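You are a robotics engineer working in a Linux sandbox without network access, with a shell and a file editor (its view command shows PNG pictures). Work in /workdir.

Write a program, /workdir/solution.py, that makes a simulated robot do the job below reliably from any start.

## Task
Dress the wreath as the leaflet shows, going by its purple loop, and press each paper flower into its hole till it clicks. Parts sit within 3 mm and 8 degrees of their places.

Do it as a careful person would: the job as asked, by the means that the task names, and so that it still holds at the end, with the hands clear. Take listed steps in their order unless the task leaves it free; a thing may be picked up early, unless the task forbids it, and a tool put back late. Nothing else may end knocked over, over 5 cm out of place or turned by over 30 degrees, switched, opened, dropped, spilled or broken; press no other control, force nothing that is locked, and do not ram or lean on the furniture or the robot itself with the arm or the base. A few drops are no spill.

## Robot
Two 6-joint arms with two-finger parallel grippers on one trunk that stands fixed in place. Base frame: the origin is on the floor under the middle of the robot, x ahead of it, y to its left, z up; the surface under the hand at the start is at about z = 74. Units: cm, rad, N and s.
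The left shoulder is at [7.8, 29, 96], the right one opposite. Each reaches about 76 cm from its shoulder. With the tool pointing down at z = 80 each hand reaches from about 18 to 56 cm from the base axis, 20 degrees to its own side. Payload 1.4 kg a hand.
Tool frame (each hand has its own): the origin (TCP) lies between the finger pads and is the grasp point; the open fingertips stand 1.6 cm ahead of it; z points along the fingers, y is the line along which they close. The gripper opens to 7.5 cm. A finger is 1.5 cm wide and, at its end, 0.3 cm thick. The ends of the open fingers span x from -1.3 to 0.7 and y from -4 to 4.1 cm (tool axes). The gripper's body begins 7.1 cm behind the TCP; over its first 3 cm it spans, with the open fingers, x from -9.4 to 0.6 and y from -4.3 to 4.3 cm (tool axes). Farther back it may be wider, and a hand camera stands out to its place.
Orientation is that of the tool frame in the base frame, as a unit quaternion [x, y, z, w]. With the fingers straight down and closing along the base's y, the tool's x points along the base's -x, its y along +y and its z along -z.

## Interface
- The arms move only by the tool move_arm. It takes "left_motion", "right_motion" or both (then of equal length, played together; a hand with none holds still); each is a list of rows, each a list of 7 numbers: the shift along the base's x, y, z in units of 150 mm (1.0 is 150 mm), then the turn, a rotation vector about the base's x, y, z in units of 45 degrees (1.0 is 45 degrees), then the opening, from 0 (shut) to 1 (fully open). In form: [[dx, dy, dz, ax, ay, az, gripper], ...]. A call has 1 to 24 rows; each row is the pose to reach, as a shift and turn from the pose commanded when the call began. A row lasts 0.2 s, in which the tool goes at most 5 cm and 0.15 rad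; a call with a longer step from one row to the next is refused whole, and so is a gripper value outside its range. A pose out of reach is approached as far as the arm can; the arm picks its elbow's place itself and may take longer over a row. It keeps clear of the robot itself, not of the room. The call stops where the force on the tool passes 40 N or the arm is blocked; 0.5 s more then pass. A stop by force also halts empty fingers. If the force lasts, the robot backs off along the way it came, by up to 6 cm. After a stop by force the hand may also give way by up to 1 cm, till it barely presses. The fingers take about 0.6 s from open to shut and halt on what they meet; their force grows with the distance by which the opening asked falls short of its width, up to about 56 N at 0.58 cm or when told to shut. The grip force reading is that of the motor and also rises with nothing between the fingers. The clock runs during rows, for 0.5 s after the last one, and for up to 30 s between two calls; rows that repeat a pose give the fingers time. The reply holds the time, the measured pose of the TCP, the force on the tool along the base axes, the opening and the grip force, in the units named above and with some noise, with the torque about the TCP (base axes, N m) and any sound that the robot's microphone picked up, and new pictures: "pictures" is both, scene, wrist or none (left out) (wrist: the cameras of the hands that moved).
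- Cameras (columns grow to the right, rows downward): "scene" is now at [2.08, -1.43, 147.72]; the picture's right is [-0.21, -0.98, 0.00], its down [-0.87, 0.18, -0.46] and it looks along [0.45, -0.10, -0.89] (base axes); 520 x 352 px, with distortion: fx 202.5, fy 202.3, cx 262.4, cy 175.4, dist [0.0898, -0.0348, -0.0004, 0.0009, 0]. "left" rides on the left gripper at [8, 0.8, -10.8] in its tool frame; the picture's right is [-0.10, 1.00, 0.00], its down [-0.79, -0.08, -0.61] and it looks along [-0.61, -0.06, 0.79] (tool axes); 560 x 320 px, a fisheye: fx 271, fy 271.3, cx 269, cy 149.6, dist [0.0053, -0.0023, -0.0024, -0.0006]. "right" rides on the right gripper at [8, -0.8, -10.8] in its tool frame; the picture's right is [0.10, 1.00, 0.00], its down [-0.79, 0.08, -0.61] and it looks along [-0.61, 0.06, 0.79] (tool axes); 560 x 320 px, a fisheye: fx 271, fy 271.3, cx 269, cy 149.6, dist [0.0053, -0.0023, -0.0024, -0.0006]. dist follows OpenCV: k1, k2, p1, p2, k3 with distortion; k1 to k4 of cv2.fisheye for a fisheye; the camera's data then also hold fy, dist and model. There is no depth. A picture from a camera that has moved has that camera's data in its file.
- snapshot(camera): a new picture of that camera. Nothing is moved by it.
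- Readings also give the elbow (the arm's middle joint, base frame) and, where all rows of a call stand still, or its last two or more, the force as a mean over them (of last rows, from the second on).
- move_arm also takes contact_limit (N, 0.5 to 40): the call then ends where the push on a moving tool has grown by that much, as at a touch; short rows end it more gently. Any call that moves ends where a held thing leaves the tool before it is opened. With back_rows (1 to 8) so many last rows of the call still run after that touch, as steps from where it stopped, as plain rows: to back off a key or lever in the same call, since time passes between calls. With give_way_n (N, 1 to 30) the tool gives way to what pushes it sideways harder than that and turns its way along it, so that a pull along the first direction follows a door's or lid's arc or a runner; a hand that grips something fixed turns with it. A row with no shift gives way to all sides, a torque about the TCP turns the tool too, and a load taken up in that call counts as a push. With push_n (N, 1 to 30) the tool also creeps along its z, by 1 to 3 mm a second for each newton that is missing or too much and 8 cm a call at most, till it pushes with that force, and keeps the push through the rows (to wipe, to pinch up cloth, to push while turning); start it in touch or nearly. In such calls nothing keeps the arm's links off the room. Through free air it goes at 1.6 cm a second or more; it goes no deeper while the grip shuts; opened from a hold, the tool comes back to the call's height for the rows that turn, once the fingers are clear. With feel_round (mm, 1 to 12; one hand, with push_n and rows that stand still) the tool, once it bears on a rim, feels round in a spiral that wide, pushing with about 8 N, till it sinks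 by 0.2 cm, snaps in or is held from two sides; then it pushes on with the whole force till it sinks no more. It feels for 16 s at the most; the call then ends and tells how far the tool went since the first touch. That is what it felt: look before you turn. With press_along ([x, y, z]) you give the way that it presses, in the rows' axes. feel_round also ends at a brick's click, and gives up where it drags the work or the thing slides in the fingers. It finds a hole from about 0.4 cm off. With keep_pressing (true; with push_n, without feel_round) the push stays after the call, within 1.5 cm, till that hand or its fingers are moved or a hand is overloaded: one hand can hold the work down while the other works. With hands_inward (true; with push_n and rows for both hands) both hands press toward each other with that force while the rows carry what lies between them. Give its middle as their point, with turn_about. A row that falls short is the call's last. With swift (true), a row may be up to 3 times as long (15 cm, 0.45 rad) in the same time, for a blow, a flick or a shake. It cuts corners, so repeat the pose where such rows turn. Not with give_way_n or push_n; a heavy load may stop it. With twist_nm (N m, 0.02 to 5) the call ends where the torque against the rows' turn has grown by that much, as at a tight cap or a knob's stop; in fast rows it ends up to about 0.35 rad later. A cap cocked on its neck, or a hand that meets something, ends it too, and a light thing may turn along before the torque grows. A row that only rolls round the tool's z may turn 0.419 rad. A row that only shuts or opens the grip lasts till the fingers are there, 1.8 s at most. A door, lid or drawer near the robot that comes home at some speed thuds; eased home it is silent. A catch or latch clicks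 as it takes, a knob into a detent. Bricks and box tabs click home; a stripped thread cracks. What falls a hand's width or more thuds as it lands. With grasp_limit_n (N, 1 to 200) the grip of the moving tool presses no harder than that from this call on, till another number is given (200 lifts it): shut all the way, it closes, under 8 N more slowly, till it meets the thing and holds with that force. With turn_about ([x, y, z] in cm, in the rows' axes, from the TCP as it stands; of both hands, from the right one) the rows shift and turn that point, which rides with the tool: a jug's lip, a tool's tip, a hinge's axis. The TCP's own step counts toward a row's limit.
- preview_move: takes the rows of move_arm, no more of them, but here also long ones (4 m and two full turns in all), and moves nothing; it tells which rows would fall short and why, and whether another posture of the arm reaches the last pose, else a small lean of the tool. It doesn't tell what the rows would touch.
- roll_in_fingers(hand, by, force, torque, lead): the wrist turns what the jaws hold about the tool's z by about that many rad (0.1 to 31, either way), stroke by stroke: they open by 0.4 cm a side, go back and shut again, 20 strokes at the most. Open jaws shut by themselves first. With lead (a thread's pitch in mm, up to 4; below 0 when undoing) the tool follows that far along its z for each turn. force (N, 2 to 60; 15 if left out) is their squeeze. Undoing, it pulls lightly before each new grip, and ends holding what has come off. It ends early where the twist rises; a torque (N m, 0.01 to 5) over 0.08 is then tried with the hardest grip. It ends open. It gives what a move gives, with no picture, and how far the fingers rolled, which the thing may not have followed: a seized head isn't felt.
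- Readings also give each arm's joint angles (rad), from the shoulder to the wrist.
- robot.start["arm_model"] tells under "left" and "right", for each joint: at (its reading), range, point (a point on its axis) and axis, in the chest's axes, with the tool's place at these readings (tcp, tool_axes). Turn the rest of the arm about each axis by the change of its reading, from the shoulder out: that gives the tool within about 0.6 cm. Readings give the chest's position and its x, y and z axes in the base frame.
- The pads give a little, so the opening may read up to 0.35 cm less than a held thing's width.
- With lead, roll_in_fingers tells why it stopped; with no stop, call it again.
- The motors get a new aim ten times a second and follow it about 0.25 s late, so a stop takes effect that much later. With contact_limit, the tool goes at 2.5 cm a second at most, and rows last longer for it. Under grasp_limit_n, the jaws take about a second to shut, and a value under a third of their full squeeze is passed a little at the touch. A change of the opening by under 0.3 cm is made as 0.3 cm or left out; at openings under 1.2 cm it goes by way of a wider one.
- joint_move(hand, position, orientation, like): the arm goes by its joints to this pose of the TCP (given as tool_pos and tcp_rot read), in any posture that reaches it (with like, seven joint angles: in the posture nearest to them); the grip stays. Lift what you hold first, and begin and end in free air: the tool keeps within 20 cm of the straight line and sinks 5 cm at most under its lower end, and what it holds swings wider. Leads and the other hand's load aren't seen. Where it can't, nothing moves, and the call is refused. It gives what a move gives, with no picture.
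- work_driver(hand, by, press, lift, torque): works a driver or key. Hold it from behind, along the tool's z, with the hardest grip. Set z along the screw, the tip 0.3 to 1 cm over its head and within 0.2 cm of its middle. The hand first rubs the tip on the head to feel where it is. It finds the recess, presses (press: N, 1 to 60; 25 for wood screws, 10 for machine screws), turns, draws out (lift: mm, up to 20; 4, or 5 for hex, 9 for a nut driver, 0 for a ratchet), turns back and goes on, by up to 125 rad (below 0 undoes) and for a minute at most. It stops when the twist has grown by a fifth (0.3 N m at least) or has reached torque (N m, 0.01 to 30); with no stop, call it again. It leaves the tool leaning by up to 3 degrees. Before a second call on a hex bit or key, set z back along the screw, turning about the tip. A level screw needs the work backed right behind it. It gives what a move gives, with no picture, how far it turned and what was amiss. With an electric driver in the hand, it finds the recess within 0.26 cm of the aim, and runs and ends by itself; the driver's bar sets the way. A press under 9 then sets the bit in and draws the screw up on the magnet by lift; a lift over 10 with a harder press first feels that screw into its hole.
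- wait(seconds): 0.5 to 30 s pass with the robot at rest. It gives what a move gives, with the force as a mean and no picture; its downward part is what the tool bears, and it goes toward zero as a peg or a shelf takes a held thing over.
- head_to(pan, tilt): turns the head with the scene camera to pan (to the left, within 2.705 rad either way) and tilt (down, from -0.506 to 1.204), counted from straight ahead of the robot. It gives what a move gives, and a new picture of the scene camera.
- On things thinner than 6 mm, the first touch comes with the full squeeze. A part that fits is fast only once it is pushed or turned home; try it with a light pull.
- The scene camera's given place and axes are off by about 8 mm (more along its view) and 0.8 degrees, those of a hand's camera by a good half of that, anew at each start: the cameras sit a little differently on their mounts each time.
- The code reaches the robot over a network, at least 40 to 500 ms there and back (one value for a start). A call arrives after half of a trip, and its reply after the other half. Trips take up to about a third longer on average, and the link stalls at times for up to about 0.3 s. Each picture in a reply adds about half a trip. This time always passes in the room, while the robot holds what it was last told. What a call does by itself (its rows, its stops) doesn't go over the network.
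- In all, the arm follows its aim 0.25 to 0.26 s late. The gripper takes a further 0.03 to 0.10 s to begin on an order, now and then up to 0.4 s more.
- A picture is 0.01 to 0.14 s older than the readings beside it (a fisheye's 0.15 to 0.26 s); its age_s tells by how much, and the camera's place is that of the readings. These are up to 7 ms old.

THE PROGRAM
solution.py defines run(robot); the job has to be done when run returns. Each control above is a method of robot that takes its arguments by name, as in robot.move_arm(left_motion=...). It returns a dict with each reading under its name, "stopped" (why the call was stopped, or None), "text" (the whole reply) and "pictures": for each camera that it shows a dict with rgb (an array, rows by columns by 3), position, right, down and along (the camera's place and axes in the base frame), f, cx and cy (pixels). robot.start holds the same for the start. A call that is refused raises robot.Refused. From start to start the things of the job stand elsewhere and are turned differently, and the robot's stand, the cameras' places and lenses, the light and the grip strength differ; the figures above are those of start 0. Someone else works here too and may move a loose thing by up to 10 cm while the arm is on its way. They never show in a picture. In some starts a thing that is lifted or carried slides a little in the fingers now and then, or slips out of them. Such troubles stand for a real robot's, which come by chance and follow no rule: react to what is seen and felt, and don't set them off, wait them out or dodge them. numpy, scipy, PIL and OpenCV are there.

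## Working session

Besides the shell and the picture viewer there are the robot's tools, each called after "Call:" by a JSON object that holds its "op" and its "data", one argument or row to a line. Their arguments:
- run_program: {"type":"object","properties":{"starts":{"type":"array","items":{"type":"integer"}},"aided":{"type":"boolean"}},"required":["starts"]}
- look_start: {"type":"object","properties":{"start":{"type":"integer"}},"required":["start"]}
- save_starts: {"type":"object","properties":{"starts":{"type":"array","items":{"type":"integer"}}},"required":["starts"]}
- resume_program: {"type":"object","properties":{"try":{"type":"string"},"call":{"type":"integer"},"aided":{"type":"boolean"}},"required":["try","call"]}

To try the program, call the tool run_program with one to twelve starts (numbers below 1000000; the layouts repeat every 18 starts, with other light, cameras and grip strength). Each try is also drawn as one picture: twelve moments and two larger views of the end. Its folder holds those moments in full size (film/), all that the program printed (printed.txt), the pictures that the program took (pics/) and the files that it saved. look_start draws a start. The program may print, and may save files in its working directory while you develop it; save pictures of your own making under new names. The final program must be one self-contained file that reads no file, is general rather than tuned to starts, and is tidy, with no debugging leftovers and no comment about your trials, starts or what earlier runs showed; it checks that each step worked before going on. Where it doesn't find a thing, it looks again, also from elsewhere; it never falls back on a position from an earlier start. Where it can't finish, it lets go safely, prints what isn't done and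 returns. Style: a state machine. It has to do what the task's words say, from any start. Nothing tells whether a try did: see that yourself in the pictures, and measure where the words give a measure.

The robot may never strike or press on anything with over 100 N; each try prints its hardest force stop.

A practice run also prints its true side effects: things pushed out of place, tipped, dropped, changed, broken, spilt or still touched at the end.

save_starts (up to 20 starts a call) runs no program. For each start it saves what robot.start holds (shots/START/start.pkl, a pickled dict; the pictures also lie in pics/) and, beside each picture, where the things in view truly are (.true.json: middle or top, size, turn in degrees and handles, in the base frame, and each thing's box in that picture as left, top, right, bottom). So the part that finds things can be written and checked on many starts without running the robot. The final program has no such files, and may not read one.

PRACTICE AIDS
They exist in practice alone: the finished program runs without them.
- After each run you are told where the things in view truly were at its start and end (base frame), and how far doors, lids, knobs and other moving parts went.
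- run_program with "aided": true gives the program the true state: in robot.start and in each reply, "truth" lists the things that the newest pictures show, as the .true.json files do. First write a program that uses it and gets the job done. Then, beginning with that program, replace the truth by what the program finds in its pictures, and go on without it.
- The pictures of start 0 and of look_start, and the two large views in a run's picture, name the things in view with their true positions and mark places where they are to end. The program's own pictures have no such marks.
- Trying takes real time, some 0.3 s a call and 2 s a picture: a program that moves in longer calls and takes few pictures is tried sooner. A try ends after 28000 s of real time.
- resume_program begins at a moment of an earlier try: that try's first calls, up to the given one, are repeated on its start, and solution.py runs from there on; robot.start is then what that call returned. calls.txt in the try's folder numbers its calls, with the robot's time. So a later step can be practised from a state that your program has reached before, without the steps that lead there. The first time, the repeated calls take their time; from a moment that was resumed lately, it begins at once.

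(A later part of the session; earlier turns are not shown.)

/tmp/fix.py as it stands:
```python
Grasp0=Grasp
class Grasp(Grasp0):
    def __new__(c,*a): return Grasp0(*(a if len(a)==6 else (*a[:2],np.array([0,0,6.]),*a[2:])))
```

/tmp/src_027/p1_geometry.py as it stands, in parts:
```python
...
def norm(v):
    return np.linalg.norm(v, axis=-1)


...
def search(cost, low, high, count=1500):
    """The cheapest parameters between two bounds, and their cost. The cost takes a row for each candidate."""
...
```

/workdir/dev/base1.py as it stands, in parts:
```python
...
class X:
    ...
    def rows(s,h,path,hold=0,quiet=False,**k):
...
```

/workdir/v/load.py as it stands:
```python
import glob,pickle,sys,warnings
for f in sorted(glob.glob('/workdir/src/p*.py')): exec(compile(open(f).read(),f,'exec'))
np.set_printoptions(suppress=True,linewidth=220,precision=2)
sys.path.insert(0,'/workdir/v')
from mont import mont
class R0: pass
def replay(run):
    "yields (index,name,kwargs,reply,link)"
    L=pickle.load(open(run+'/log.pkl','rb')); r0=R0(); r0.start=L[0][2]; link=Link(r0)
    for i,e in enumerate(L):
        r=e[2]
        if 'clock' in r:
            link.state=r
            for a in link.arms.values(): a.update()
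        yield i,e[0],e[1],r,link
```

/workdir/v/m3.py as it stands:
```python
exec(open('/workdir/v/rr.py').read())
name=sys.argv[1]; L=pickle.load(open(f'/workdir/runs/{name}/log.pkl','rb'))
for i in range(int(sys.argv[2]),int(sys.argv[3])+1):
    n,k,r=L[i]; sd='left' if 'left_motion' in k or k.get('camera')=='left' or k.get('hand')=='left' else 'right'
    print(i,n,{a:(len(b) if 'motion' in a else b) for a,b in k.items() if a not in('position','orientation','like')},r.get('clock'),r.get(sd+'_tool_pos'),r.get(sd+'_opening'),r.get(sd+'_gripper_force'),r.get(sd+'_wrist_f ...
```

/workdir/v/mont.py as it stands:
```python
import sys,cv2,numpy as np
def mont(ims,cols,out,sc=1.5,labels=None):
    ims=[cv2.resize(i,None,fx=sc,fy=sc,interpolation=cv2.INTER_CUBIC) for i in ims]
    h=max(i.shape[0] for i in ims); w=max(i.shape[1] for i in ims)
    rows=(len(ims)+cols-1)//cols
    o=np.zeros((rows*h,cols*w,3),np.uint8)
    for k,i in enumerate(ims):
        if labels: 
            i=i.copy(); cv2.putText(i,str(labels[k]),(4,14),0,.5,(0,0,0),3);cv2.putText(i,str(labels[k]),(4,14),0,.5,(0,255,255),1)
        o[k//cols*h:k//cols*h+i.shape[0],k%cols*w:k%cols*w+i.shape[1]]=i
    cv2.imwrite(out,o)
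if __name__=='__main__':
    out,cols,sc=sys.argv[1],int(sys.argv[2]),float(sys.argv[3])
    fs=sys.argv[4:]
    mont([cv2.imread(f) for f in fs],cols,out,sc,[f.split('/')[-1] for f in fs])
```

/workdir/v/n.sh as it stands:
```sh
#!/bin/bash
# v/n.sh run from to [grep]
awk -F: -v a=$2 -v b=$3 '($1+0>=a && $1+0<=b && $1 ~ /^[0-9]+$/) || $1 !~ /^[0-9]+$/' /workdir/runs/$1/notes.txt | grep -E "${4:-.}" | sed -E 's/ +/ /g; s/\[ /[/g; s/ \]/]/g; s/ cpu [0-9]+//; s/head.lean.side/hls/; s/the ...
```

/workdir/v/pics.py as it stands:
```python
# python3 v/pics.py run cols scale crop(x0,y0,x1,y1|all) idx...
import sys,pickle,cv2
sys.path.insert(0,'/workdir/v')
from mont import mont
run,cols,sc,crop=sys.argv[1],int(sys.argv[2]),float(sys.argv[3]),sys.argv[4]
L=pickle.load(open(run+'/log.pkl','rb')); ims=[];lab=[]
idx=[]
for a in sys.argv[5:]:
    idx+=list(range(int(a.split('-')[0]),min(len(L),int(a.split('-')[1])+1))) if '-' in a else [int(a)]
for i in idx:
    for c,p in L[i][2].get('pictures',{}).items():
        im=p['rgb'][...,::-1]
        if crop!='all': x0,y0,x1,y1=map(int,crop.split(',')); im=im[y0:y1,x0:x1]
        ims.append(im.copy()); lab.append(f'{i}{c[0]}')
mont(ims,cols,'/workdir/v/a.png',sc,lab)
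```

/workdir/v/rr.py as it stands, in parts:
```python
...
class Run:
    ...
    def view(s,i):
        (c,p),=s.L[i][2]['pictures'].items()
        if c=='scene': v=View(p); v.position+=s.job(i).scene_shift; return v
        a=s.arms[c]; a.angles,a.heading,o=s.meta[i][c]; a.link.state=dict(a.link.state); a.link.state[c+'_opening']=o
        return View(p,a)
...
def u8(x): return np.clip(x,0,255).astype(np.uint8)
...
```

```bash
cd /workdir; W=220 v/n.sh 027_start75 380 402; echo; W=220 v/n.sh 027_start72 785 800; echo;  W=220 v/n.sh 027_start78 90 108; cat v/m5.py
```

```text
381: SURVEY clock 871.9 right yellow [50.6 -32.8 76.6] t0 az-180 tries 0.25 hole 5
384: seated 5 missing 0 ring [42.54 7.02 -0.03] boards [42.29 36.37 0.01 41.24 -20.27 0.06]
384: INSPECT clock 877.8 right red [23. -19.8 76.8] ? tries 0 hole 3
390: fit t 178 [24.05 -20.74 75.25] slip [0.12 -0.11 -0.08] like 0.89
390: locate True 2 red [24.2 -20.8 75.1] t180 az79 tries 0.25 centre [24.2 -20.8 76.4] truth rose [24.0, -20.7, 76.3] t180
390: PLAN clock 893.0 right red [24.2 -20.8 75.1] t180 az79 tries 0.25 hole 3
390: grasp left cost 15.18 hls [-85, 48, -1] [4.92 0.25 0.85 0.54] slant -132 skew 1 gap 0.03 7
390: grasp right cost 15.67 hls [84, 48, 3] [5.34 -0.44 0.81 0.36] slant -132 skew -3 gap -0.07 18
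390: TAKE clock 893.0 right red [24.2 -20.8 75.1] t180 az79 tries 0.25 hole 3
393: fit t 179 [24.15 -20.67 74.98] slip [0.04 -0. -0.01] like 0.88
393: locate True 3 red [24.2 -20.7 75.] t180 az-44 tries 0.25 centre [24.2 -20.7 76.3] truth rose [24.0, -20.7, 76.3] t180
393: grasp right cost 15.08 hls [84, 47, 2] [5.18 -0.11 1.05 0.59] slant -133 skew -2 gap 0.0 18
395: !! move_arm stopped in row 12 (right hand): the force on the tool passed its limit at 40 N (the readings are from after the stop);  []
396: descend failed [-0.5 -0.35 0.21] [-0.3, -0.6, 2.0]
397: SURVEY clock 918.1 right red [24.2 -20.7 75.] ? tries 1.25 hole 3
400: seated 5 missing 0 ring [42.55 7.05 -0.03] boards [42.29 36.37 0.01 41.24 -20.27 0.06]
400: INSPECT clock 927.0 right red [22.8 -19.8 76.8] ? tries 1.25 hole 3

785: peg [0.4 2.5 0. 1.] 0.44 waist [-0.14 -0.02 0.75] slant 42 skew -7 tip [2.2 0.43 3.32] tilt 4] t5
785: eyelet [-0.44 0.04 0.] 0.79
791: contact IN spot [-1.32 -0.02] believed [0.15 -0. -0.77] level -0.31 true z -0.8] t4
792: PRESS clock 1670.2 left pink [55.1 21.1 77.] t0 az180 tries 0.25 hole 1
793: threaded True [0.04 -0.29 -1.06] tilt 3 waist [-0.18 -0. 0.84] slant 43 skew -6 tip [2.21 0.39 3.37] true z -1.1] t4
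795: pressed 21.0 lever [-13.1 3.9 -0.6] o 4.68 true z -1.2] t4
796: !! move_arm stopped in row 9 (left hand): the arm was blocked (hand on something outside);  []
798: pressed 26.0 lever [-13.3 3.8 -0.4] o 4.68 true z -1.2] t3
800: threaded True [-0.13 -0.17 -1.11] tilt 2 waist [-0.2 -0. 0.91] slant 44 skew -6 tip [2.21 0.35 3.42] true z -1.2] t3
800: PUSH_HOME clock 1680.0 left pink [55.1 21.1 77.] t0 az180 tries 0.25 hole 1

94: contact out spot [-0.34 -0.06] believed [-0.1 -0. -0.24] level -0.32 true z -0.0] t2
96: contact out spot [-0.21 0.02] believed [0.07 0.09 -0.32] level -0.32 true z -0.1] t1
98: contact IN spot [-1.22 0.] believed [0.36 0.14 -0.98] level -0.32 true z -0.8] t1
99: PRESS clock 190.1 left yellow [30.5 15.2 76.8] t0 az0 tries 0.25 hole 0
100: threaded True [0.32 -0.08 -0.99] tilt 0 waist [-0.41 -0. 0.46] slant 38 skew 8 tip [1.22 -0.39 2.58] true z -0.8] t1
102: pressed 21.0 lever [-11.5 -0.5 0.5] o 3.7 true z -0.8] t1
103: !! move_arm stopped in row 8 (left hand): the arm was blocked (hand on something outside);  []
105: pressed 26.0 lever [-11.8 -0.4 0.5] o 3.77 true z -0.8] t2
107: threaded True [0.29 -0.14 -0.91] tilt 1 waist [-0.41 -0. 0.49] slant 39 skew 7 tip [1.28 -0.33 2.57] true z -0.8] t2
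107: PUSH_HOME clock 197.8 left yellow [30.5 15.2 76.8] t0 az0 tries 0.25 hole 0
exec(open('/workdir/v/rr.py').read())
import glob
for d in sorted(glob.glob(f'/workdir/runs/{sys.argv[1]}_*')):
    N=open(d+'/notes.txt').read()
    ev=[(int(l.split(':')[0]),l) for l in N.split('\n') if "robot's body" in l or 'passed its limit' in l]
    if not ev: continue
    L=pickle.load(open(d+'/log.pkl','rb')); fr=pickle.load(open(d+'/frozen.pkl','rb'))
    for i,l in ev:
        j=thaw([f for f in fr if f[0]<i][-1][2],None); n,k,r=L[i]; sd='left' if 'left_motion' in k else 'right'; arm=j.link.arms[sd]
        q=i-1
        while not (L[q][0]=='joint_move' and L[q][1]['hand']==sd): q-=1
        p,M=np.array(L[q][1]['position']),Rotation.from_quat(L[q][1]['orientation']).as_matrix()
        for nn,kk,rr in L[q+1:i]:
            if sd+'_motion' in kk: m=np.array(kk[sd+'_motion'][-1]); p,M=p+15*m[:3],turn(m[3:6]*np.pi/4)@M
        m=np.array(k[sd+'_motion']); P,MM=p+15*m[:,:3],turn(m[:,3:6]*np.pi/4)@M; A=arm.chain.inverse(P,MM)
        if 'body' in l:
            c,rad=balls(arm,A,P,MM,m[0,6]*7.5); g=body_distance(c)-rad; row=int(re.search(r'row (\d+)',l)[1])-1
            print(d[-2:],i,sd,[f for f in fr if f[0]<i][-1][1],'row',row+1,'/',len(m),'gaps',g.min(1)[max(0,row-2):row+2].round(2),'end',g[-1].min().round(2),'ball',g[row].argmin(),c[row,g[row].argmin()].round(1),re.findall('short by [\d.]+',l),'o',round(m[0,6]*7.5,1))
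        else:
            a=arm.chain.angles(r[sd+'_joint angles']); pp,MM=arm.pose(a); c,rad=balls(arm,a,pp,MM,m[0,6]*7.5); g=j.world.distance(c)-rad
            print(d[-2:],i,sd,'FORCE',[f for f in fr if f[0]<i][-1][1],len(m),l[16:200],'gap',g.min().round(2),g.argmin(),c[g.argmin()].round(1),r[sd+'_wrist_force'],r[sd+'_wrist_torque'],'lean',deg(np.arccos(-MM[2,2])),pp.round(1))
```

```bash
cd /workdir; python3 v/m5.py 027; python3 v/m3.py 027_start88 226 231; python3 v/pics.py runs/027_start88 2 1.5 all 227 230 >/dev/null; W=200 v/n.sh 027_start73 676 692
```

```text
72 635 right take row 10 / 14 gaps [0.53 0.48 0.26 0.24] end 0.21 ball 11 [ 17.3 -37.7  79.3] ['short by 0.4'] o 5.8
73 688 left FORCE press 10 arm stopped in row 6 (left hand): the force on the tool passed its limit at 40 N (the readings are from after the stop); the commanded pose is now the measured one ['heard: snap'] gap 0.18 0 [40.5  8.2 76.4] [-0.5, 1.2, 0.8] [-0.1, -0.05, 0.06] lean 41 [40.2  8.6 77.8]
75 395 right FORCE take 12 arm stopped in row 12 (right hand): the force on the tool passed its limit at 40 N (the readings are from after the stop); the commanded pose is now the measured one [] gap 0.08 19 [ 26.3 -20.9  74.9] [0.1, -0.9, 2.1] [-0.17, -0.21, -0.09] lean 47 [ 23.5 -21.9  75.8]
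226 joint_move {'hand': 'left'} 517.2 [65.66, 15.96, 83.93] 6.84 0.0 [-0.8, 0.6, -0.8] []
227 snapshot {'camera': 'left'} None None None None None ['taken']
228 move_arm {'left_motion': 4} 522.6 [66.98, 14.55, 83.93] 7.36 0.1 [-13.0, 3.4, -0.1] []
229 move_arm {'left_motion': 12} 525.9 [69.4, 14.12, 78.42] 7.36 0.2 [-14.9, 4.5, 2.4] ['heard: thud, thud, thud, thud']
230 snapshot {'camera': 'left'} None None None None None ['taken']
231 move_arm {'left_motion': 8} 529.3 [67.55, 14.81, 85.19] 7.36 0.0 [12.4, -2.9, -1.0] []
678: land 6 [1.3 -2.]
681: contact out spot [-0.16 0.04] believed [0.11 -0.04 -0.15] level -0.3 true z -0.05] t6
683: contact out spot [0.05 0.17] believed [0.57 0.09 -0.34] level -0.3 true z -0.15] t9
685: contact IN spot [-1.49 0.04] believed [0.72 0.09 -1.24] level -0.3 true z -1.05] t9
686: PRESS clock 1485.1 left red [24.4 19.1 75.4] t63 az-113 tries 0.25 hole 3
687: threaded True [0.64 -0.31 -1.18] tilt 2 waist [0.12 -0. 0.49] slant 41 skew -15 tip [2.43 0.92 3.1] true z -1.05] t9
688: !! move_arm stopped in row 6 (left hand): the force on the tool passed its limit at 40 N (the readings are from after the stop);  ['heard: snap']
690: pressed 21.0 lever [-10.4 4.3 -1.2] o 3.59 true z -1.45] t0/workdir/v/m5.py:18: SyntaxWarning: invalid escape sequence '\d'
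  print(d[-2:],i,sd,[f for f in fr if f[0]<i][-1][1],'row',row+1,'/',len(m),'gaps',g.min(1)[max(0,row-2):row+2].round(2),'end',g[-1].min().round(2),'ball',g[row].argmin(),c[row,g[row].argmin()].round(1),re.findall('short by [\d.]+',l),'o',round(m[0,6]*7.5,1))
```

View /workdir/v/a.png

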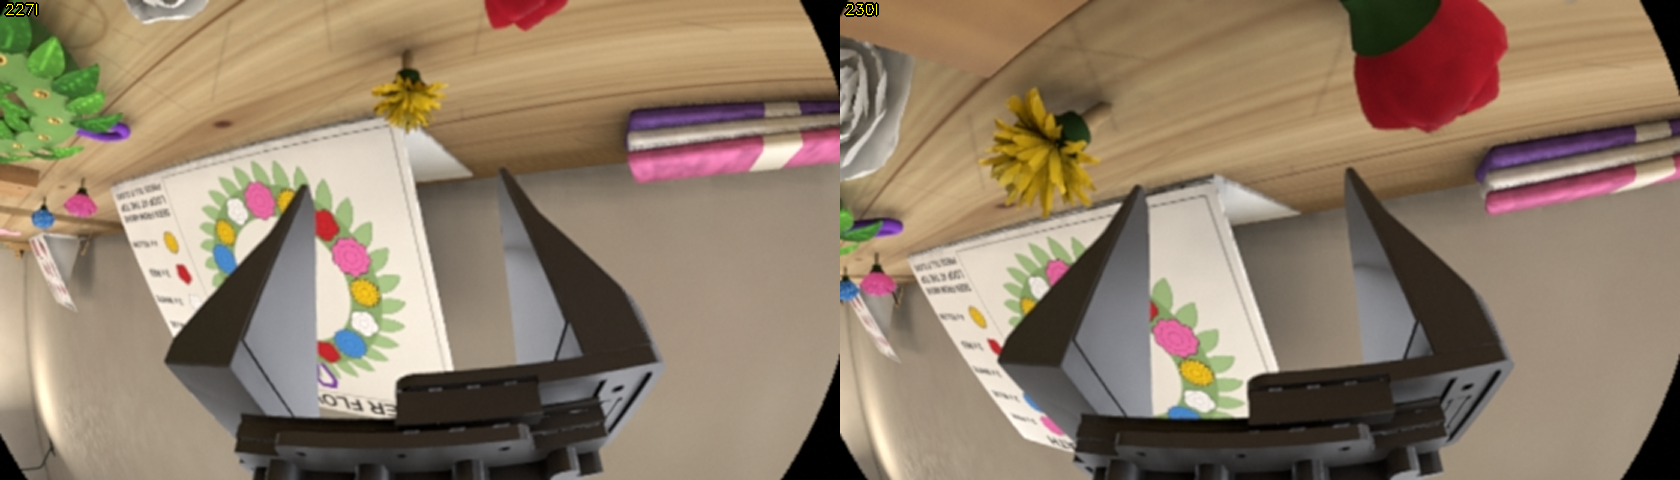

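```bash
cd /workdir; cat > v/m6.py <<'EOF'
import sys,glob,re,collections
C=collections.Counter(); rows=[]
for d in sorted(glob.glob(f'/workdir/runs/{sys.argv[1]}_*')):
    N=open(d+'/notes.txt').read().split('\n'); cur=None
    for l in N:
        m=re.match(r'(\d+): ([A-Z_]+) clock \S+ (\w+) (\w+)',l)
        if m:
            if cur and m[2] not in('PUSH_HOME',): rows.append(cur); cur=None
            if m[2]=='PRESS': cur=[d[-2:],m[1],m[4],[]]
            if m[2]=='PUSH_HOME': cur[3].append('PH')
        elif cur:
            if 'snap' in l: cur[3].append('snap')
            m=re.search(r'pressed (\d+).*true z (\S+) *\]? *t(\d+)',l.replace(']',' '))
            if m: cur[3].append(f'P{m[1]}:{m[2]}t{m[3]}')
            if 'blocked' in l: cur[3].append('blk')
            if 'limit' in l: cur[3].append('F40')
for r in rows:
    k=' '.join(re.sub(':.*','',x) for x in r[3]); C[(r[2],k)]+=1
    if len(sys.argv)>2 and 'PH' in k and not k.startswith('PH snap P21'): print(*r[:3],*r[3])
for k,v in sorted(C.items()): print(v,*k)
EOF
python3 v/m6.py 027 v
```

```text
72 340 yellow P21:-0.9t3 P26:-0.9t3 PH snap P21:-1.4t1
72 405 yellow P21:-1.0t7 P26:-1.0t7 PH snap P21:-1.4t1
72 458 yellow P21:-1.2t1 P26:-1.2t1 PH snap P21:-1.4t1
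72 557 pink P21:-0.8t0 P26:-1.4t6 PH snap P21:-1.4t0
72 741 yellow P21:-0.8t4 P26:-0.8t4 PH snap P21:-1.4t0
72 792 pink P21:-1.2t4 blk P26:-1.2t3 PH snap P21:-1.4t0
73 125 yellow P21:-1.1t4 P26:-1.1t4 PH snap P21:-1.4t2
73 229 pink P21:-1.3t4 P26:-1.3t4 PH snap P21:-1.4t0
73 383 yellow P21:-1.2t4 P26:-1.2t4 PH snap P21:-1.4t2
73 598 white P21:-1.25t2 P26:-1.25t2 PH snap P21:-1.45t0
73 820 pink P21:-1.2t3 P26:-1.2t3 PH snap P21:-1.4t1
75 317 yellow P21:-1.3t1 P26:-1.3t1 PH snap P21:-1.4t1
75 365 yellow P21:-0.9t2 P26:-1.0t2 PH snap P21:-1.4t0
75 498 blue P21:-1.2t3 P26:-1.3t3 PH snap P21:-1.4t0
75 663 white P21:-1.25t1 P26:-1.25t0 PH snap P21:-1.45t1
78 99 yellow P21:-0.8t1 blk P26:-0.8t2 PH snap P21:-1.4t2
78 223 yellow P21:-1.3t2 P26:-1.3t1 PH snap P21:-1.4t1
78 275 yellow P21:-1.3t3 P26:-1.3t3 PH snap P21:-1.4t1
78 861 red P21:-1.35t2 P26:-1.25t3 PH snap P21:-1.45t0
80 100 yellow P21:-0.9t1 P26:-0.9t2 PH snap P21:-1.4t0
80 268 yellow P21:-0.7t1 P26:-0.7t1 PH snap P21:-1.4t0
81 98 yellow P21:-1.3t1 P26:-1.3t1 PH snap P21:-1.4t1
81 296 yellow P21:-1.1t4 P26:-1.2t4 PH snap P21:-1.4t0
81 828 white P21:-1.35t7 P26:-1.35t6 PH snap P21:-1.45t0
82 187 yellow P21:-1.3t5 P26:-1.3t5 PH snap P21:-1.4t0
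83 89 yellow P21:-1.2t4 P26:-1.2t4 PH snap P21:-1.4t0
83 212 yellow P21:-0.8t3 P26:-0.8t3 PH snap P21:-1.4t1
83 270 yellow P21:-1.2t2 P26:-1.2t2 PH snap P21:-1.4t2
85 123 yellow P21:-1.2t2 P26:-1.2t2 PH snap P21:-1.4t0
85 323 red P21:-1.05t7 P26:-1.05t7 PH snap P21:-1.45t1
85 404 yellow P21:-0.7t3 P26:-0.7t3 PH snap P21:-1.4t0
85 545 yellow P21:-1.3t4 P26:-1.3t4 PH snap P21:-1.4t0
85 596 yellow P21:-1.2t2 P26:-1.2t1 PH snap P21:-1.4t0
86 98 yellow P21:-0.8t4 P26:-0.8t3 PH snap P21:-1.4t2
86 235 yellow P21:-1.1t3 P26:-1.1t3 PH snap P21:-1.4t0
86 432 yellow P21:-1.0t2 P26:-1.0t2 PH snap P21:-1.4t1
86 485 yellow P21:-1.3t3 P26:-1.3t2 PH snap P21:-1.4t0
86 840 blue P21:-1.0t3 P26:-1.0t3 PH snap P21:-1.4t0
87 130 yellow P21:-1.2t3 P26:-1.2t3 PH snap P21:-1.4t0
87 296 yellow P21:-0.9t3 P26:-0.9t3 PH snap P21:-1.4t1
87 396 yellow P21:-1.1t1 P26:-1.1t1 PH snap P21:-1.4t0
87 672 red P21:-1.25t0 P26:-1.25t0 PH snap P21:-1.45t2
88 90 yellow P21:-0.5t3 P26:-0.5t2 PH snap P21:-1.4t1
88 324 yellow P21:-0.7t1 P26:-0.7t1 PH snap P21:-1.4t0
2 blue P21 P26 PH snap P21
3 blue PH snap P21
19 blue snap P21
3 pink P21 P26 PH snap P21
1 pink P21 blk P26 PH snap P21
1 pink P21 snap P26
6 pink PH snap P21
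25 pink snap P21
1 red 
3 red P21 P26 PH snap P21
6 red PH snap P21
1 red snap F40 P21
26 red snap P21
3 white P21 P26 PH snap P21
1 white P21 snap P26
2 white PH snap P21
30 white snap P21
31 yellow P21 P26 PH snap P21
1 yellow P21 blk P26 PH snap P21
1 yellow P21 snap P26
7 yellow PH snap P21
8 yellow snap P21
```

```bash
cd /workdir; W=190 v/n.sh 027_start81 854 880 | grep -v "fit t"; echo;  W=190 v/n.sh 027_start83 756 775| grep -v "fit t"; echo; W=190 v/n.sh 027_start83 907 922| grep -v "fit t"; echo; W=190 v/n.sh 027_start87 897 935| grep -v "fit t"
```

```text
854: locate True 2 red [63.2 10. 76.] t63 az-127 tries 0.25 centre [63.8 10.9 75.4] truth rose [64.0, 11.4, 75.2] t63
854: PLAN clock 2028.9 right red [63.2 10. 76.] t63 az-127 tries 0.25 hole 3
854: grasp left cost 9.62 hls [69, 0, -25] [5.66 0.26 0.95 0.09] slant -59 skew 2 gap 0.18 1
854: grasp right cost 8.25 hls [-35, 34, 40] [5.13 -0.52 1.04 0.44] slant 32 skew -23 gap -0.15 18
854: TAKE clock 2028.9 right red [63.2 10. 76.] t63 az-127 tries 0.25 hole 3
858: locate True 3 red [63.2 10.2 75.8] t63 az-129 tries 0.25 centre [63.9 11.1 75.2] truth rose [64.0, 11.4, 75.2] t63
858: grasp right cost 10.32 hls [-35, 32, 40] [4.92 -0.47 1.22 0.26] slant 28 skew -23 gap -0.22 18
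861: locate True 4 red [63.5 10.4 75.8] t63 az-129 tries 0.25 centre [64.2 11.3 75.3] truth rose [64.8, 11.5, 75.2] t63
861: lastlook True kin [-0.28 -0.3 0.22] seen [0.01 0.27 0.16] waist [-0.42 -0.5 1.6] clear 0.99 elbow 0.41
864: locate True 4 red [63.6 10.7 75.8] t63 az-131 tries 0.25 centre [64.3 11.5 75.2] truth rose [65.0, 11.8, 75.2] t64
864: lastlook True kin [0.01 -0.07 -0.01] seen [0.19 0.18 0.15] waist [0.05 -0.36 1.36] clear 1.0 elbow 0.33
865: !! move_arm stopped in row 1 (right hand): the held thing left the tool;  []
866: !! joint_move stopped (right hand): the held thing left the tool;  ['stopped (right hand): the held thing left the tool; the commanded pose is now the measured one']
869: SURVEY clock 2074.9 right red [63.6 10.7 75.8] ? tries 1.25 hole 3
873: seated 13 missing 0 ring [47.19 -12.51 -0.02] boards [45.71 16.13 -0.01 51.47 -41.24 -0.07]
873: INSPECT clock 2083.5 right red [66.8 10.2 76.8] ? tries 0 hole 3
880: locate True 2 red [67.2 10. 75.6] t63 az-80 tries 0.25 centre [67. 11.1 75.] truth rose [67.4, 11.6, 75.2] t63
880: PLAN clock 2104.9 right red [67.2 10. 75.6] t63 az-80 tries 0.25 hole 3
880: grasp left cost 11.8 hls [-62, 53, 6] [7.12 0.03 1.11 0.44] slant 114 skew -13 gap 0.12 48
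880: grasp right cost 24.15 hls [9, 52, 39] [4.42 -0.19 1.25 0.6] slant 53 skew -24 gap -0.48 18

756: locate True 2 pink [71.7 -26.7 77.3] t0 az-180 tries 2.75 centre [71.7 -26.7 76.3] truth peony [71.9, -25.9, 76.5] t0
756: PLAN clock 1522.1 right pink [71.7 -26.7 77.3] t0 az-180 tries 2.75 hole 1
756: grasp left cost 71.33 hls [-23, 60, -20] [7.22 0.01 0.53 0.36] slant 60 skew -20 gap -2.43 49
756: grasp right cost 3.69 hls [35, 44, -16] [7.45 -0. 0.45 0.52] slant 44 skew -16 gap 0.6 6
756: TAKE clock 1522.1 right pink [71.7 -26.7 77.3] t0 az-180 tries 2.75 hole 1
759: locate True 3 pink [71.7 -26.6 77.3] t0 az-180 tries 2.75 centre [71.7 -26.6 76.3] truth peony [71.9, -25.9, 76.5] t0
759: grasp right cost 3.68 hls [32, 44, -15] [7.44 0.03 0.53 0.44] slant 44 skew -15 gap 0.55 6
762: locate True 4 pink [71.7 -26.6 77.2] t0 az-180 tries 2.75 centre [71.7 -26.6 76.2] truth peony [71.9, -25.9, 76.5] t0
762: lastlook True kin [-0.34 -0.67 0.13] seen [0.04 0.03 0.08] waist [-0.45 -0.61 0.73] clear 1.0 elbow 0.46
765: locate True 4 pink [71.8 -26.7 77.3] t0 az-180 tries 2.75 centre [71.8 -26.7 76.3] truth peony [71.9, -25.9, 76.5] t0
765: lastlook True kin [1.09 0.49 0.15] seen [-0.05 -0.07 -0.06] waist [0.89 0.44 0.62] clear 1.0 elbow 0.3
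768: locate True 4 pink [71.8 -26.7 77.2] t0 az-180 tries 2.75 centre [71.8 -26.7 76.2] truth peony [71.9, -25.9, 76.5] t0
768: lastlook True kin [-0.54 -0.14 -0.1] seen [0.03 0. 0.04] waist [-0.67 -0.11 0.46] clear 1.0 elbow 0.47
770: !! move_arm stopped in row 3 (right hand): the held thing left the tool;  []
773: SURVEY clock 1563.3 right pink [71.8 -26.7 77.2] ? tries 3.75 hole 1

907: locate True 2 red [69.1 -18.9 75.9] t63 az112 tries 0.25 centre [69.5 -19.9 75.3] truth rose [69.4, -19.3, 75.2] t63
907: PLAN clock 1836.8 right red [69.1 -18.9 75.9] t63 az112 tries 0.25 hole 3
907: grasp left cost 48.58 hls [-65, 55, 32] [5.43 -0.33 1.21 0.44] slant -13 skew 16 gap -0.22 18
907: grasp right cost 4.9 hls [128, -32, -22] [5.61 0.11 0.9 -0.17] slant 37 skew -23 gap 0.15 1
907: TAKE clock 1836.8 right red [69.1 -18.9 75.9] t63 az112 tries 0.25 hole 3
910: locate True 3 red [69. -18.5 75.8] t63 az112 tries 0.25 centre [69.4 -19.5 75.2] truth rose [69.4, -19.3, 75.2] t63
910: grasp right cost 5.51 hls [128, -31, -21] [5.83 0.13 1. -0.35] slant 38 skew -23 gap 0.08 1
913: locate True 4 red [69.2 -18.6 75.7] t63 az109 tries 0.25 centre [69.5 -19.7 75.2] truth rose [69.4, -19.3, 75.2] t63
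913: lastlook True kin [0.12 0.1 0.29] seen [0.13 -0.06 0.12] waist [0.1 0.17 1.42] clear 1.0 elbow 0.4
916: locate True 4 red [69.1 -18.6 75.7] t63 az110 tries 0.25 centre [69.5 -19.6 75.2] truth rose [69.4, -19.3, 75.2] t63
916: lastlook True kin [0.1 0.11 0.03] seen [-0.04 0.02 -0.01] waist [-0.08 0.27 1.03] clear 1.0 elbow 0.37
918: !! move_arm stopped in row 3 (right hand): the held thing left the tool;  []
921: SURVEY clock 1872.1 right red [69.1 -18.6 75.7] ? tries 1.25 hole 3

897: locate True 2 white [68.6 9.5 75.8] t63 az88 tries 0.25 centre [68.5 8.4 75.2] truth rose [68.8, 7.7, 75.2] t63
897: PLAN clock 1981.9 left white [68.6 9.5 75.8] t63 az88 tries 0.25 hole 12
897: grasp left cost 5.48 hls [100, -33, -22] [5.68 -0.04 1.11 -0.16] slant 35 skew -19 gap 0.17 1
897: grasp right cost 25.38 hls [72, 55, -37] [5.95 0.55 1.24 0.26] slant 115 skew -4 gap -1.1 49
897: TAKE clock 1981.9 left white [68.6 9.5 75.8] t63 az88 tries 0.25 hole 12
901: locate True 3 white [68.6 9.2 75.7] t63 az87 tries 0.25 centre [68.6 8.1 75.1] truth rose [68.8, 7.7, 75.2] t63
901: grasp left cost 5.99 hls [100, -32, -24] [5.38 0.26 0.97 -0.29] slant 37 skew -21 gap 0.05 1
904: locate True 4 white [68.6 9.2 75.6] t63 az86 tries 0.25 centre [68.5 8. 75.1] truth rose [68.8, 7.7, 75.2] t63
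904: lastlook True kin [0.14 0.21 0.23] seen [0.04 0.06 0.08] waist [0.03 0.53 1.28] clear 0.98 elbow 0.46
907: locate True 4 white [68.7 9.2 75.7] t63 az86 tries 0.25 centre [68.6 8.1 75.1] truth rose [68.8, 7.7, 75.2] t63
907: lastlook True kin [0.03 0.24 0.06] seen [-0.03 -0.08 -0.01] waist [-0.15 0.42 1.02] clear 1.0 elbow 0.47
911: SURVEY clock 2024.1 left white [68.7 9.2 75.7] ? tries 1.25 hole 12
914: seated 14 missing 0 ring [47.51 -7.92 0.] boards [47.27 -36.25 0. 47.75 20.5 -0.]
914: INSPECT clock 2030.0 left white [65.5 0.5 76.8] ? tries 0 hole 12
921: locate True 2 white [66.1 1.1 75.9] t63 az-114 tries 0.25 centre [66.5 2.2 75.4] truth rose [66.6, 1.6, 75.2] t64
921: PLAN clock 2046.8 left white [66.1 1.1 75.9] t63 az-114 tries 0.25 hole 12
921: grasp left cost 10.78 hls [-83, 38, 24] [5.85 -0.1 1.23 0.24] slant 90 skew -14 gap 0.01 18
921: grasp right cost 13.76 hls [-49, 11, 39] [5.43 -0.54 1.23 -0.14] slant 34 skew -20 gap 0.0 18
921: TAKE clock 2046.8 left white [66.1 1.1 75.9] t63 az-114 tries 0.25 hole 12
924: locate True 3 white [66. 1.1 75.8] t63 az-115 tries 0.25 centre [66.4 2.1 75.2] truth rose [66.6, 1.6, 75.2] t64
924: grasp left cost 10.9 hls [-82, 41, 22] [5.44 -0.23 1.13 0.47] slant 92 skew -16 gap -0.0 18
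927: locate True 4 white [65.9 1.1 75.7] t63 az-115 tries 0.25 centre [66.4 2.1 75.1] truth rose [66.6, 1.6, 75.2] t64
927: lastlook True kin [0.02 -0.16 0.14] seen [0.04 -0.11 0.05] waist [-0.1 -0.5 1.32] clear 0.98 elbow 0.5
930: !! move_arm stopped in row 5 (left hand): the held thing left the tool;  []
932: CARRY clock 2076.1 left white [65.9 1.1 75.7] t63 az-115 tries 0.25 hole 12
934: SURVEY clock 2079.9 left white [65.9 1.1 75.7] t63 az-115 tries 0.25 hole 12
```

View /workdir/runs/027_start73/film.png

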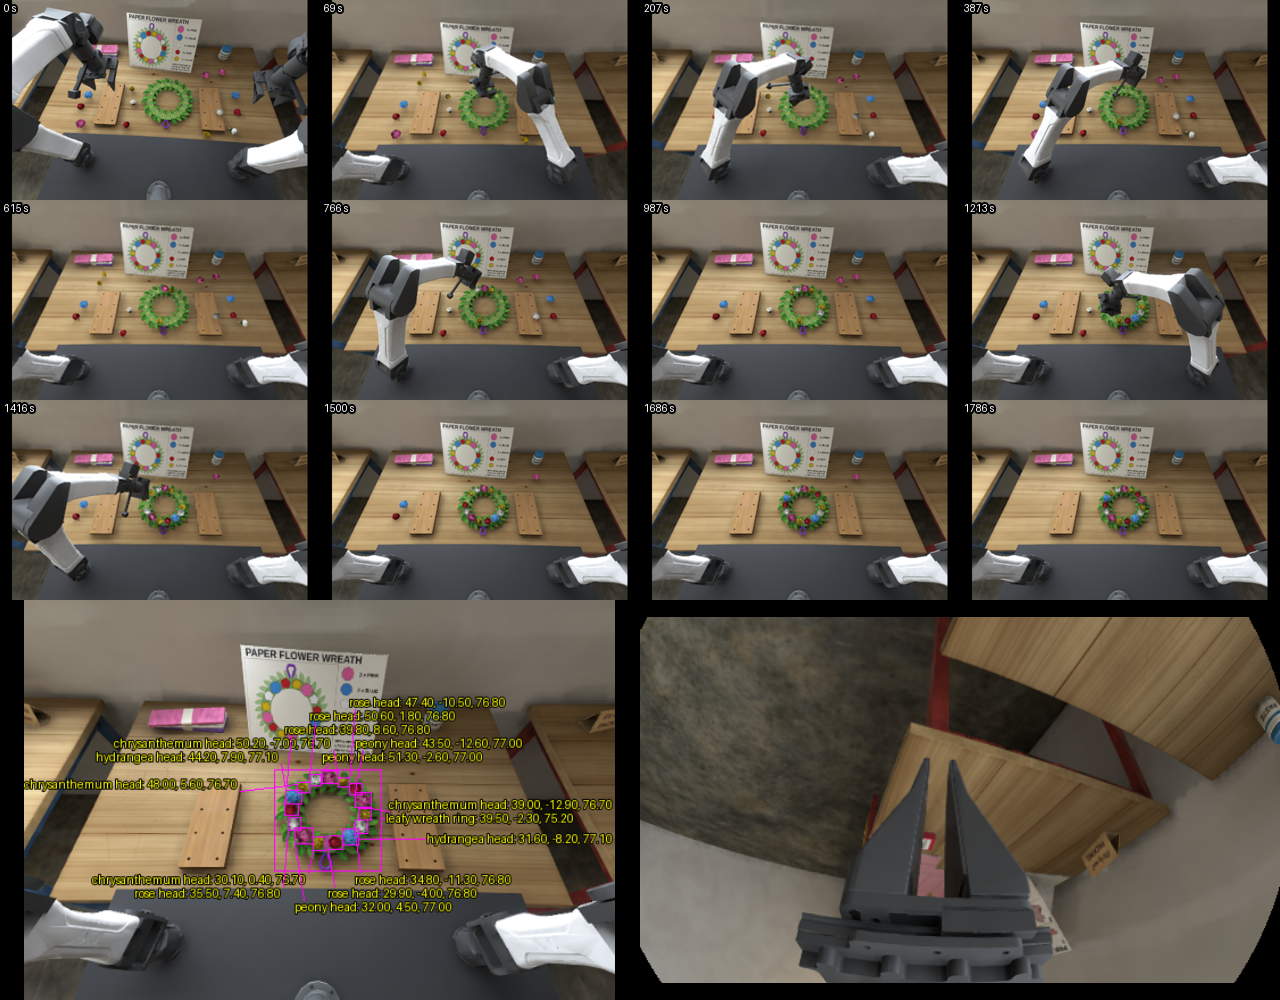

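```bash
cd /workdir; for d in runs/027_*; do echo "$d"; grep "seated .* boards" $d/notes.txt | sed -n '1p;$p' | sed 's/.*boards//' | tr '\n' ' '; echo; done; python3 v/sum.py 027_start83 | sed -E 's/ ghost [a-z]+ \[[^]]*\] (\?|t[0-9]+ az-?[0-9]+) tries [0-9.]+/ g/g; s/yellow/Y/; s/ ok !snap P21:-1.45?t[0-9]/ OK/' | cut -c1-200
```

```text
runs/027_start72
 [ 37.25 -41.     0.    37.18  14.75   0.  ]  [ 37.25 -41.01  -0.    37.28  14.75  -0.  ] 
runs/027_start73
 [ 37.25 -26.5   -0.    38.    31.25   0.  ]  [ 37.25 -26.5    0.    38.    31.25  -0.  ] 
runs/027_start75
 [ 41.24 -20.29   0.06  42.25  36.49   0.  ]  [ 42.29  36.37   0.01  41.24 -20.27   0.06] 
runs/027_start78
 [ 47.   -32.25  -0.    47.25  26.76   0.  ]  [ 46.99 -32.24  -0.    47.25  26.76   0.  ] 
runs/027_start80
 [ 47.25 -26.5    0.    47.63  29.88  -0.03]  [ 47.3  -26.5    0.    47.63  29.89  -0.03] 
runs/027_start81
 [ 45.79  16.13  -0.01  51.47 -41.24  -0.07]  [ 45.71  16.13  -0.01  51.47 -41.24  -0.07] 
runs/027_start82
 [ 47.25 -32.     0.    47.49  26.24  -0.  ]  [ 47.25 -32.     0.    47.5   26.25  -0.  ] 
runs/027_start83
 [ 47.5  -22.    -0.    47.25  36.25   0.  ]  [ 47.5  -22.24   0.    47.25  36.26   0.  ] 
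runs/027_start85
 [ 37.13 -21.69  -0.02  33.85  32.88  -0.15]  [ 37.   -21.75   0.    33.78  32.79  -0.15] 
runs/027_start86
 [ 30.04 -32.14   0.01  35.82  25.31  -0.02]  [ 37.49 -32.01   0.    35.37  25.37  -0.03] 
runs/027_start87
 [ 47.75  20.5    0.    47.25 -36.25   0.  ]  [ 47.25 -36.25   0.    47.75  20.5    0.  ] 
runs/027_start88
 [ 47.37 -36.14  -0.1   47.25  21.25   0.  ]  [ 47.25  21.25  -0.    47.38 -36.16  -0.1 ] 
== 027_start83 
61 I l Y t0/t0@56,45 Tl2.19 C(30,-3)(28,-5) TH0 +-0.7 ok P21:-1.2t4 P26:-1.2t4 OK
108 I r Y t0/t0@57,-38 Tr5.75 C(46,-3) LAY
135 I l Y t52/t52@35,-11 Tl1.98 C(33,-3)(33,0) TH11 --0.3 +-0.8 OK
179 I l Y t0/t0@67,30 Tl1.89 C(31,9)(31,6) TH5 +-0.6 ok P21:-0.8t3 P26:-0.8t3 OK
231 I l Y t0/t0@70,39 Tl3.7 C(38,-9)(37,-11) TH8 +-0.5 ok P21:-1.2t2 P26:-1.2t2 OK
289 I r white NOFIT
295 I r white t63/t63@43,-14 Tr2.85 C(42,5)(41,3) TH6 --0.05 --0.15 --0.35 +-1.15 OK
348 I l pink t0/t0@41,29 Tl1.93 C(32,9)(31,8) TH7 -0.0 --0.6 +-1.1 OK
400 I l red t63/t63@28,27 Tr6.34 C(-71,1) LAY
424 I l red NOFIT
430 I l red t63/t64@44,37 Tl1.79 C(36,-15)(38,-19) TH9 --0.35 +-0.95 OK
473 I r pink t0/t0@34,-38 Tr5.91 C(35,0)(35,4) TH10 --0.3 --0.3 --0.4 --0.4 --0.4 --0.6 -0.3 --0.4 --0.5 +-0.7 OK
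581 I l red t63/t63@40,52 Tl2.65 C(33,15)(33,11) TH14 +-0.65 OK
621 I l blue t56/t56@35,46 Tl0.63 C(29,3)(31,-1) TH13 --0.3 +-0.8 OK
663 I l white t63/t63@55,26 Tl10.08 C(72,-9) LAY
687 I l white t63/t64@55,33 Tl1.26 C(31,1)(33,-1) TH12 +-0.65 OK
723 I r pink t0/t0@72,-26 Tr3.52 NOFIT
736 I r pink t56/t0@73,-26 Tr6.4 NOFIT
749 I r pink t0/t0@72,-27 Tr3.69 !LEFT
776 I r pink t56/t56@72,-27 Tr11.28 C(82,-17) LAY
802 I r pink t56/t56@49,-37 Tr1.21 C(36,14)(36,13) TH1 -0.0 -0.0 +-0.8 OK
847 I r white t63/t63@57,-13 Tr5.5 C(40,-18)(37,-18) TH2 --0.05 --0.25 --0.35 +-1.15 OK
900 I r red t63/t63@69,-19 Tr4.9 !LEFT
925 I r red t63/t64@72,-21 Tr10.54 C(113,10) LAY
955 I r red t63/t64@49,-22 Tr0.89 C(34,2)(33,1) TH3 --0.35 +-0.85 OK
997 I r blue t0/t0@54,-31 Tr1.42 C(32,0)(29,-3) TH4 --0.1 --0.2 --0.3 --0.3 --0.7 +-1.1 OK
END seated 15 clock 2144.5
```

```bash
cd /workdir; W=190 v/n.sh 027_start83 723 752; python3 v/m3.py 027_start83 767 772; python3 v/pics.py runs/027_start83 3 1 all 726 729 732 742 745 768 >/dev/null
```

```text
723: seated 11 missing 0 ring [47.73 7.06 -0.01] boards [47.5 -22. 0. 47.25 36.25 0.]
723: INSPECT clock 1438.7 right pink [73.8 -26.5 76.8] ? tries 0 hole 1
730: fit t 9 [71.91 -26.42 77.17] slip [0. 0.02 0.03] like 0.71
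730: locate True 2 pink [71.9 -26.5 77.3] t0 az-180 tries 0.25 centre [71.9 -26.5 76.3] truth peony [71.9, -25.9, 76.5] t0
730: PLAN clock 1454.4 right pink [71.9 -26.5 77.3] t0 az-180 tries 0.25 hole 1
730: grasp left cost 71.03 hls [-26, 60, -17] [7.5 0. 0.71 0.56] slant 60 skew -17 gap -2.31 49
730: grasp right cost 3.52 hls [-17, 44, 14] [7.39 -0.03 0.36 0.28] slant 44 skew 14 gap 0.91 18
730: TAKE clock 1454.4 right pink [71.9 -26.5 77.3] t0 az-180 tries 0.25 hole 1
733: fit t 4 [71.86 -26.49 76.95] slip [-0.03 -0.06 -0.04] like 0.69
733: locate False 3 pink [71.9 -26.5 77.3] t0 az-180 tries 0.25 centre [71.9 -26.5 76.3] truth peony [71.9, -25.9, 76.5] t0
733: SURVEY clock 1465.4 right pink [71.9 -26.5 77.3] ? tries 1.25 hole 1
736: seated 11 missing 0 ring [47.72 7. -0.01] boards [47.73 -22. 0. 47.24 36.26 0.]
736: INSPECT clock 1472.3 right pink [73.8 -26.5 76.8] ? tries 1.25 hole 1
743: fit t 62 [72.57 -26.48 76.4] slip [0.04 -0.01 0.04] like 0.79
743: locate True 2 pink [72.7 -26.5 76.3] t56 az160 tries 1.5 centre [73.5 -26.8 75.8] truth peony [71.9, -25.9, 76.5] t0
743: PLAN clock 1489.2 right pink [72.7 -26.5 76.3] t56 az160 tries 1.5 hole 1
743: grasp left cost 73.84 hls [-9, 58, -40] [7.22 -0.14 0.94 0.41] slant 1 skew -14 gap -2.97 49
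743: grasp right cost 6.4 hls [53, 54, -31] [6.37 0.34 0.92 0.24] slant 38 skew 23 gap -0.15 0
743: TAKE clock 1489.2 right pink [72.7 -26.5 76.3] t56 az160 tries 1.5 hole 1
746: fit t 7 [71.91 -26.43 77.17] slip [0.03 -0.01 0.04] like 0.66
746: locate False 3 pink [72.7 -26.5 76.3] t56 az160 tries 1.5 centre [73.5 -26.8 75.8] truth peony [71.9, -25.9, 76.5] t0
746: SURVEY clock 1499.0 right pink [72.7 -26.5 76.3] ? tries 2.5 hole 1
749: seated 11 missing 0 ring [47.68 7.03 -0.01] boards [47.5 -22. 0. 47.25 36.25 0.]
749: INSPECT clock 1505.4 right pink [73.8 -26.5 76.8] ? tries 2.5 hole 1
767 move_arm {'right_motion': 12} 1551.4 [71.54, -26.77, 76.57] 7.48 0.0 [-17.1, 0.9, 2.3] []
768 snapshot {'camera': 'right'} None None None None None ['taken']
769 move_arm {'right_motion': 1, 'grasp_limit_n': 4} 1555.8 [71.6, -26.79, 76.64] 3.59 3.9 [-13.4, 0.0, 2.8] []
770 move_arm {'right_motion': 3, 'grasp_limit_n': 20} 1558.1 [71.89, -26.82, 77.0] 2.7 16.0 [-4.6, 0.1, 1.0] []
771 joint_move {'hand': 'right'} 1559.4 [71.89, -26.83, 77.04] 2.7 16.4 [-2.5, -0.1, 0.1] []
772 move_arm {'right_motion': 4} 1561.2 [71.88, -26.81, 77.04] 7.48 0.1 [-0.7, -0.1, 0.2] []
```

View /workdir/v/a.png

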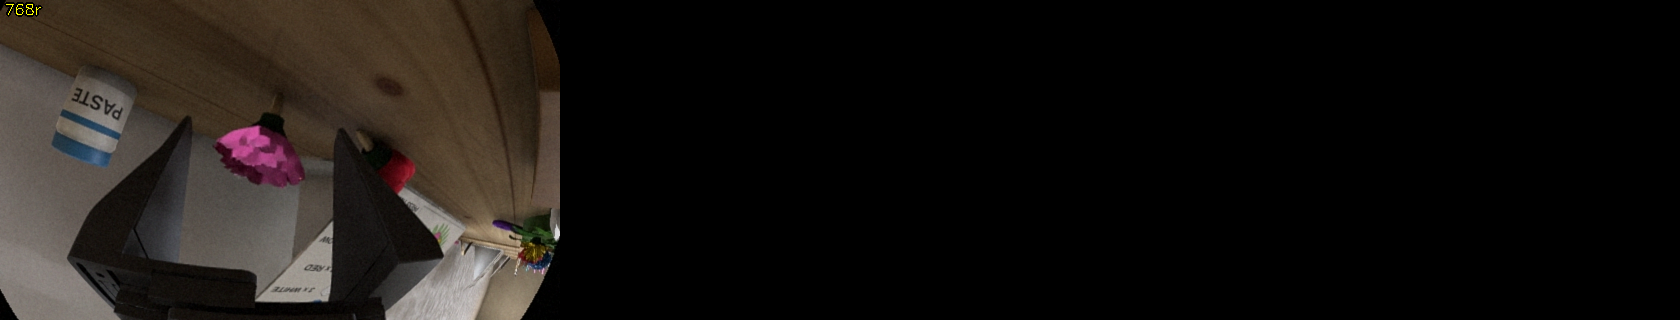

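```bash
cd /workdir; cat > v/m7.py <<'EOF'
import sys,glob,re,collections,numpy as np
D=collections.defaultdict(list)
for run in sys.argv[1:]:
  for d in sorted(glob.glob(f'/workdir/runs/{run}_*')):
    N=open(d+'/notes.txt').read().split('\n')
    for a,b in zip(N,N[1:]):
        m=re.search(r'fit t \d+ \[(.*?)\].* like (\S+)',a); k=re.search(r'locate (\w+) (\d) (\w+).*truth (\w+) \[(.*?)\]',b)
        if m and k:
            p=np.array(m[1].split(),float); t=np.array(k[5].split(','),float)
            right=np.linalg.norm((p-t)[:2])<2.2 and k[4][:4]=={'pink':'peon','red':'rose','white':'rose','blue':'hydr','yellow':'chry'}[k[3]]
            D[k[3],right].append(float(m[2]))
            if (right and float(m[2])<0.76) or (not right and float(m[2])>0.5): print(d[-11:],a.split(':')[0],k[3],k[1],k[2],right,m[2],p,t)
for k,v in sorted(D.items()): print(k,len(v),np.percentile(v,[0,1,5,50,95,100]).round(2))
EOF
python3 v/m7.py 022 027
cat > v/t1.py <<'EOF'
exec(open('/workdir/v/rr.py').read())
r=Run(sys.argv[1]); rows=[]
for i in map(int,sys.argv[3:]):
    v=r.view(i); t=v.tints
    rows.append(np.hstack([u8(v.rgb),u8(np.dstack([t[sys.argv[2]],t['calyx'],t['purple']+t['blue']])*255),u8(np.dstack([t['red'],t['wood']*.3,t['white']])*255)]))
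cv2.imwrite('/workdir/v/a.png',np.vstack(rows)[...,::-1])
EOF
python3 v/t1.py 027_start83 pink 730 733 746
```

```text
022_start39 246 yellow False 4 True 0.55 [51.51 23.61 75.57] [51.7 23.6 76.2]
022_start39 262 yellow False 4 True 0.6 [51.47 23.6  75.58] [51.7 23.6 76.2]
022_start39 278 yellow False 4 True 0.65 [51.48 23.66 75.6 ] [51.7 23.6 76.2]
022_start40 415 yellow False 4 True 0.37 [ 67.67 -37.12  76.67] [ 67.8 -36.9  76.2]
022_start45 1100 yellow False 4 True 0.51 [37.01  3.05 79.35] [36.8  3.7 79.3]
022_start49 314 yellow False 4 True 0.58 [ 19.64 -17.58  76.92] [ 18.4 -16.5  75.5]
022_start53 423 yellow True 4 True 0.7 [35.84  3.7  76.05] [35.8  3.4 76.1]
022_start53 713 yellow False 4 True 0.5 [50.82  3.4  75.65] [51.   2.9 76.2]
027_start73 798 pink True 2 True 0.75 [ 61.79 -36.61  77.27] [ 61.7 -36.3  76.5]
027_start73 801 pink True 3 True 0.75 [ 61.73 -36.57  77.49] [ 61.7 -36.3  76.5]
027_start83 730 pink True 2 True 0.71 [ 71.91 -26.42  77.17] [ 71.9 -25.9  76.5]
027_start83 733 pink False 3 True 0.69 [ 71.86 -26.49  76.95] [ 71.9 -25.9  76.5]
027_start83 746 pink False 3 True 0.66 [ 71.91 -26.43  77.17] [ 71.9 -25.9  76.5]
027_start83 756 pink True 2 True 0.74 [ 71.85 -26.52  77.17] [ 71.9 -25.9  76.5]
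027_start83 759 pink True 3 True 0.73 [ 71.88 -26.55  77.15] [ 71.9 -25.9  76.5]
027_start83 762 pink True 4 True 0.74 [ 71.93 -26.52  77.13] [ 71.9 -25.9  76.5]
027_start83 765 pink True 4 True 0.73 [ 71.88 -26.57  77.2 ] [ 71.9 -25.9  76.5]
027_start83 768 pink True 4 True 0.73 [ 71.92 -26.56  77.17] [ 71.9 -25.9  76.5]
('blue', np.False_) 1 [0.26 0.26 0.26 0.26 0.26 0.26]
('blue', True) 191 [0.81 0.96 0.97 1.01 1.02 1.03]
('pink', True) 352 [0.66 0.73 0.83 0.94 0.99 1.01]
('yellow', np.False_) 1 [0.31 0.31 0.31 0.31 0.31 0.31]
('yellow', True) 614 [0.37 0.66 0.86 0.92 0.96 0.98]
```

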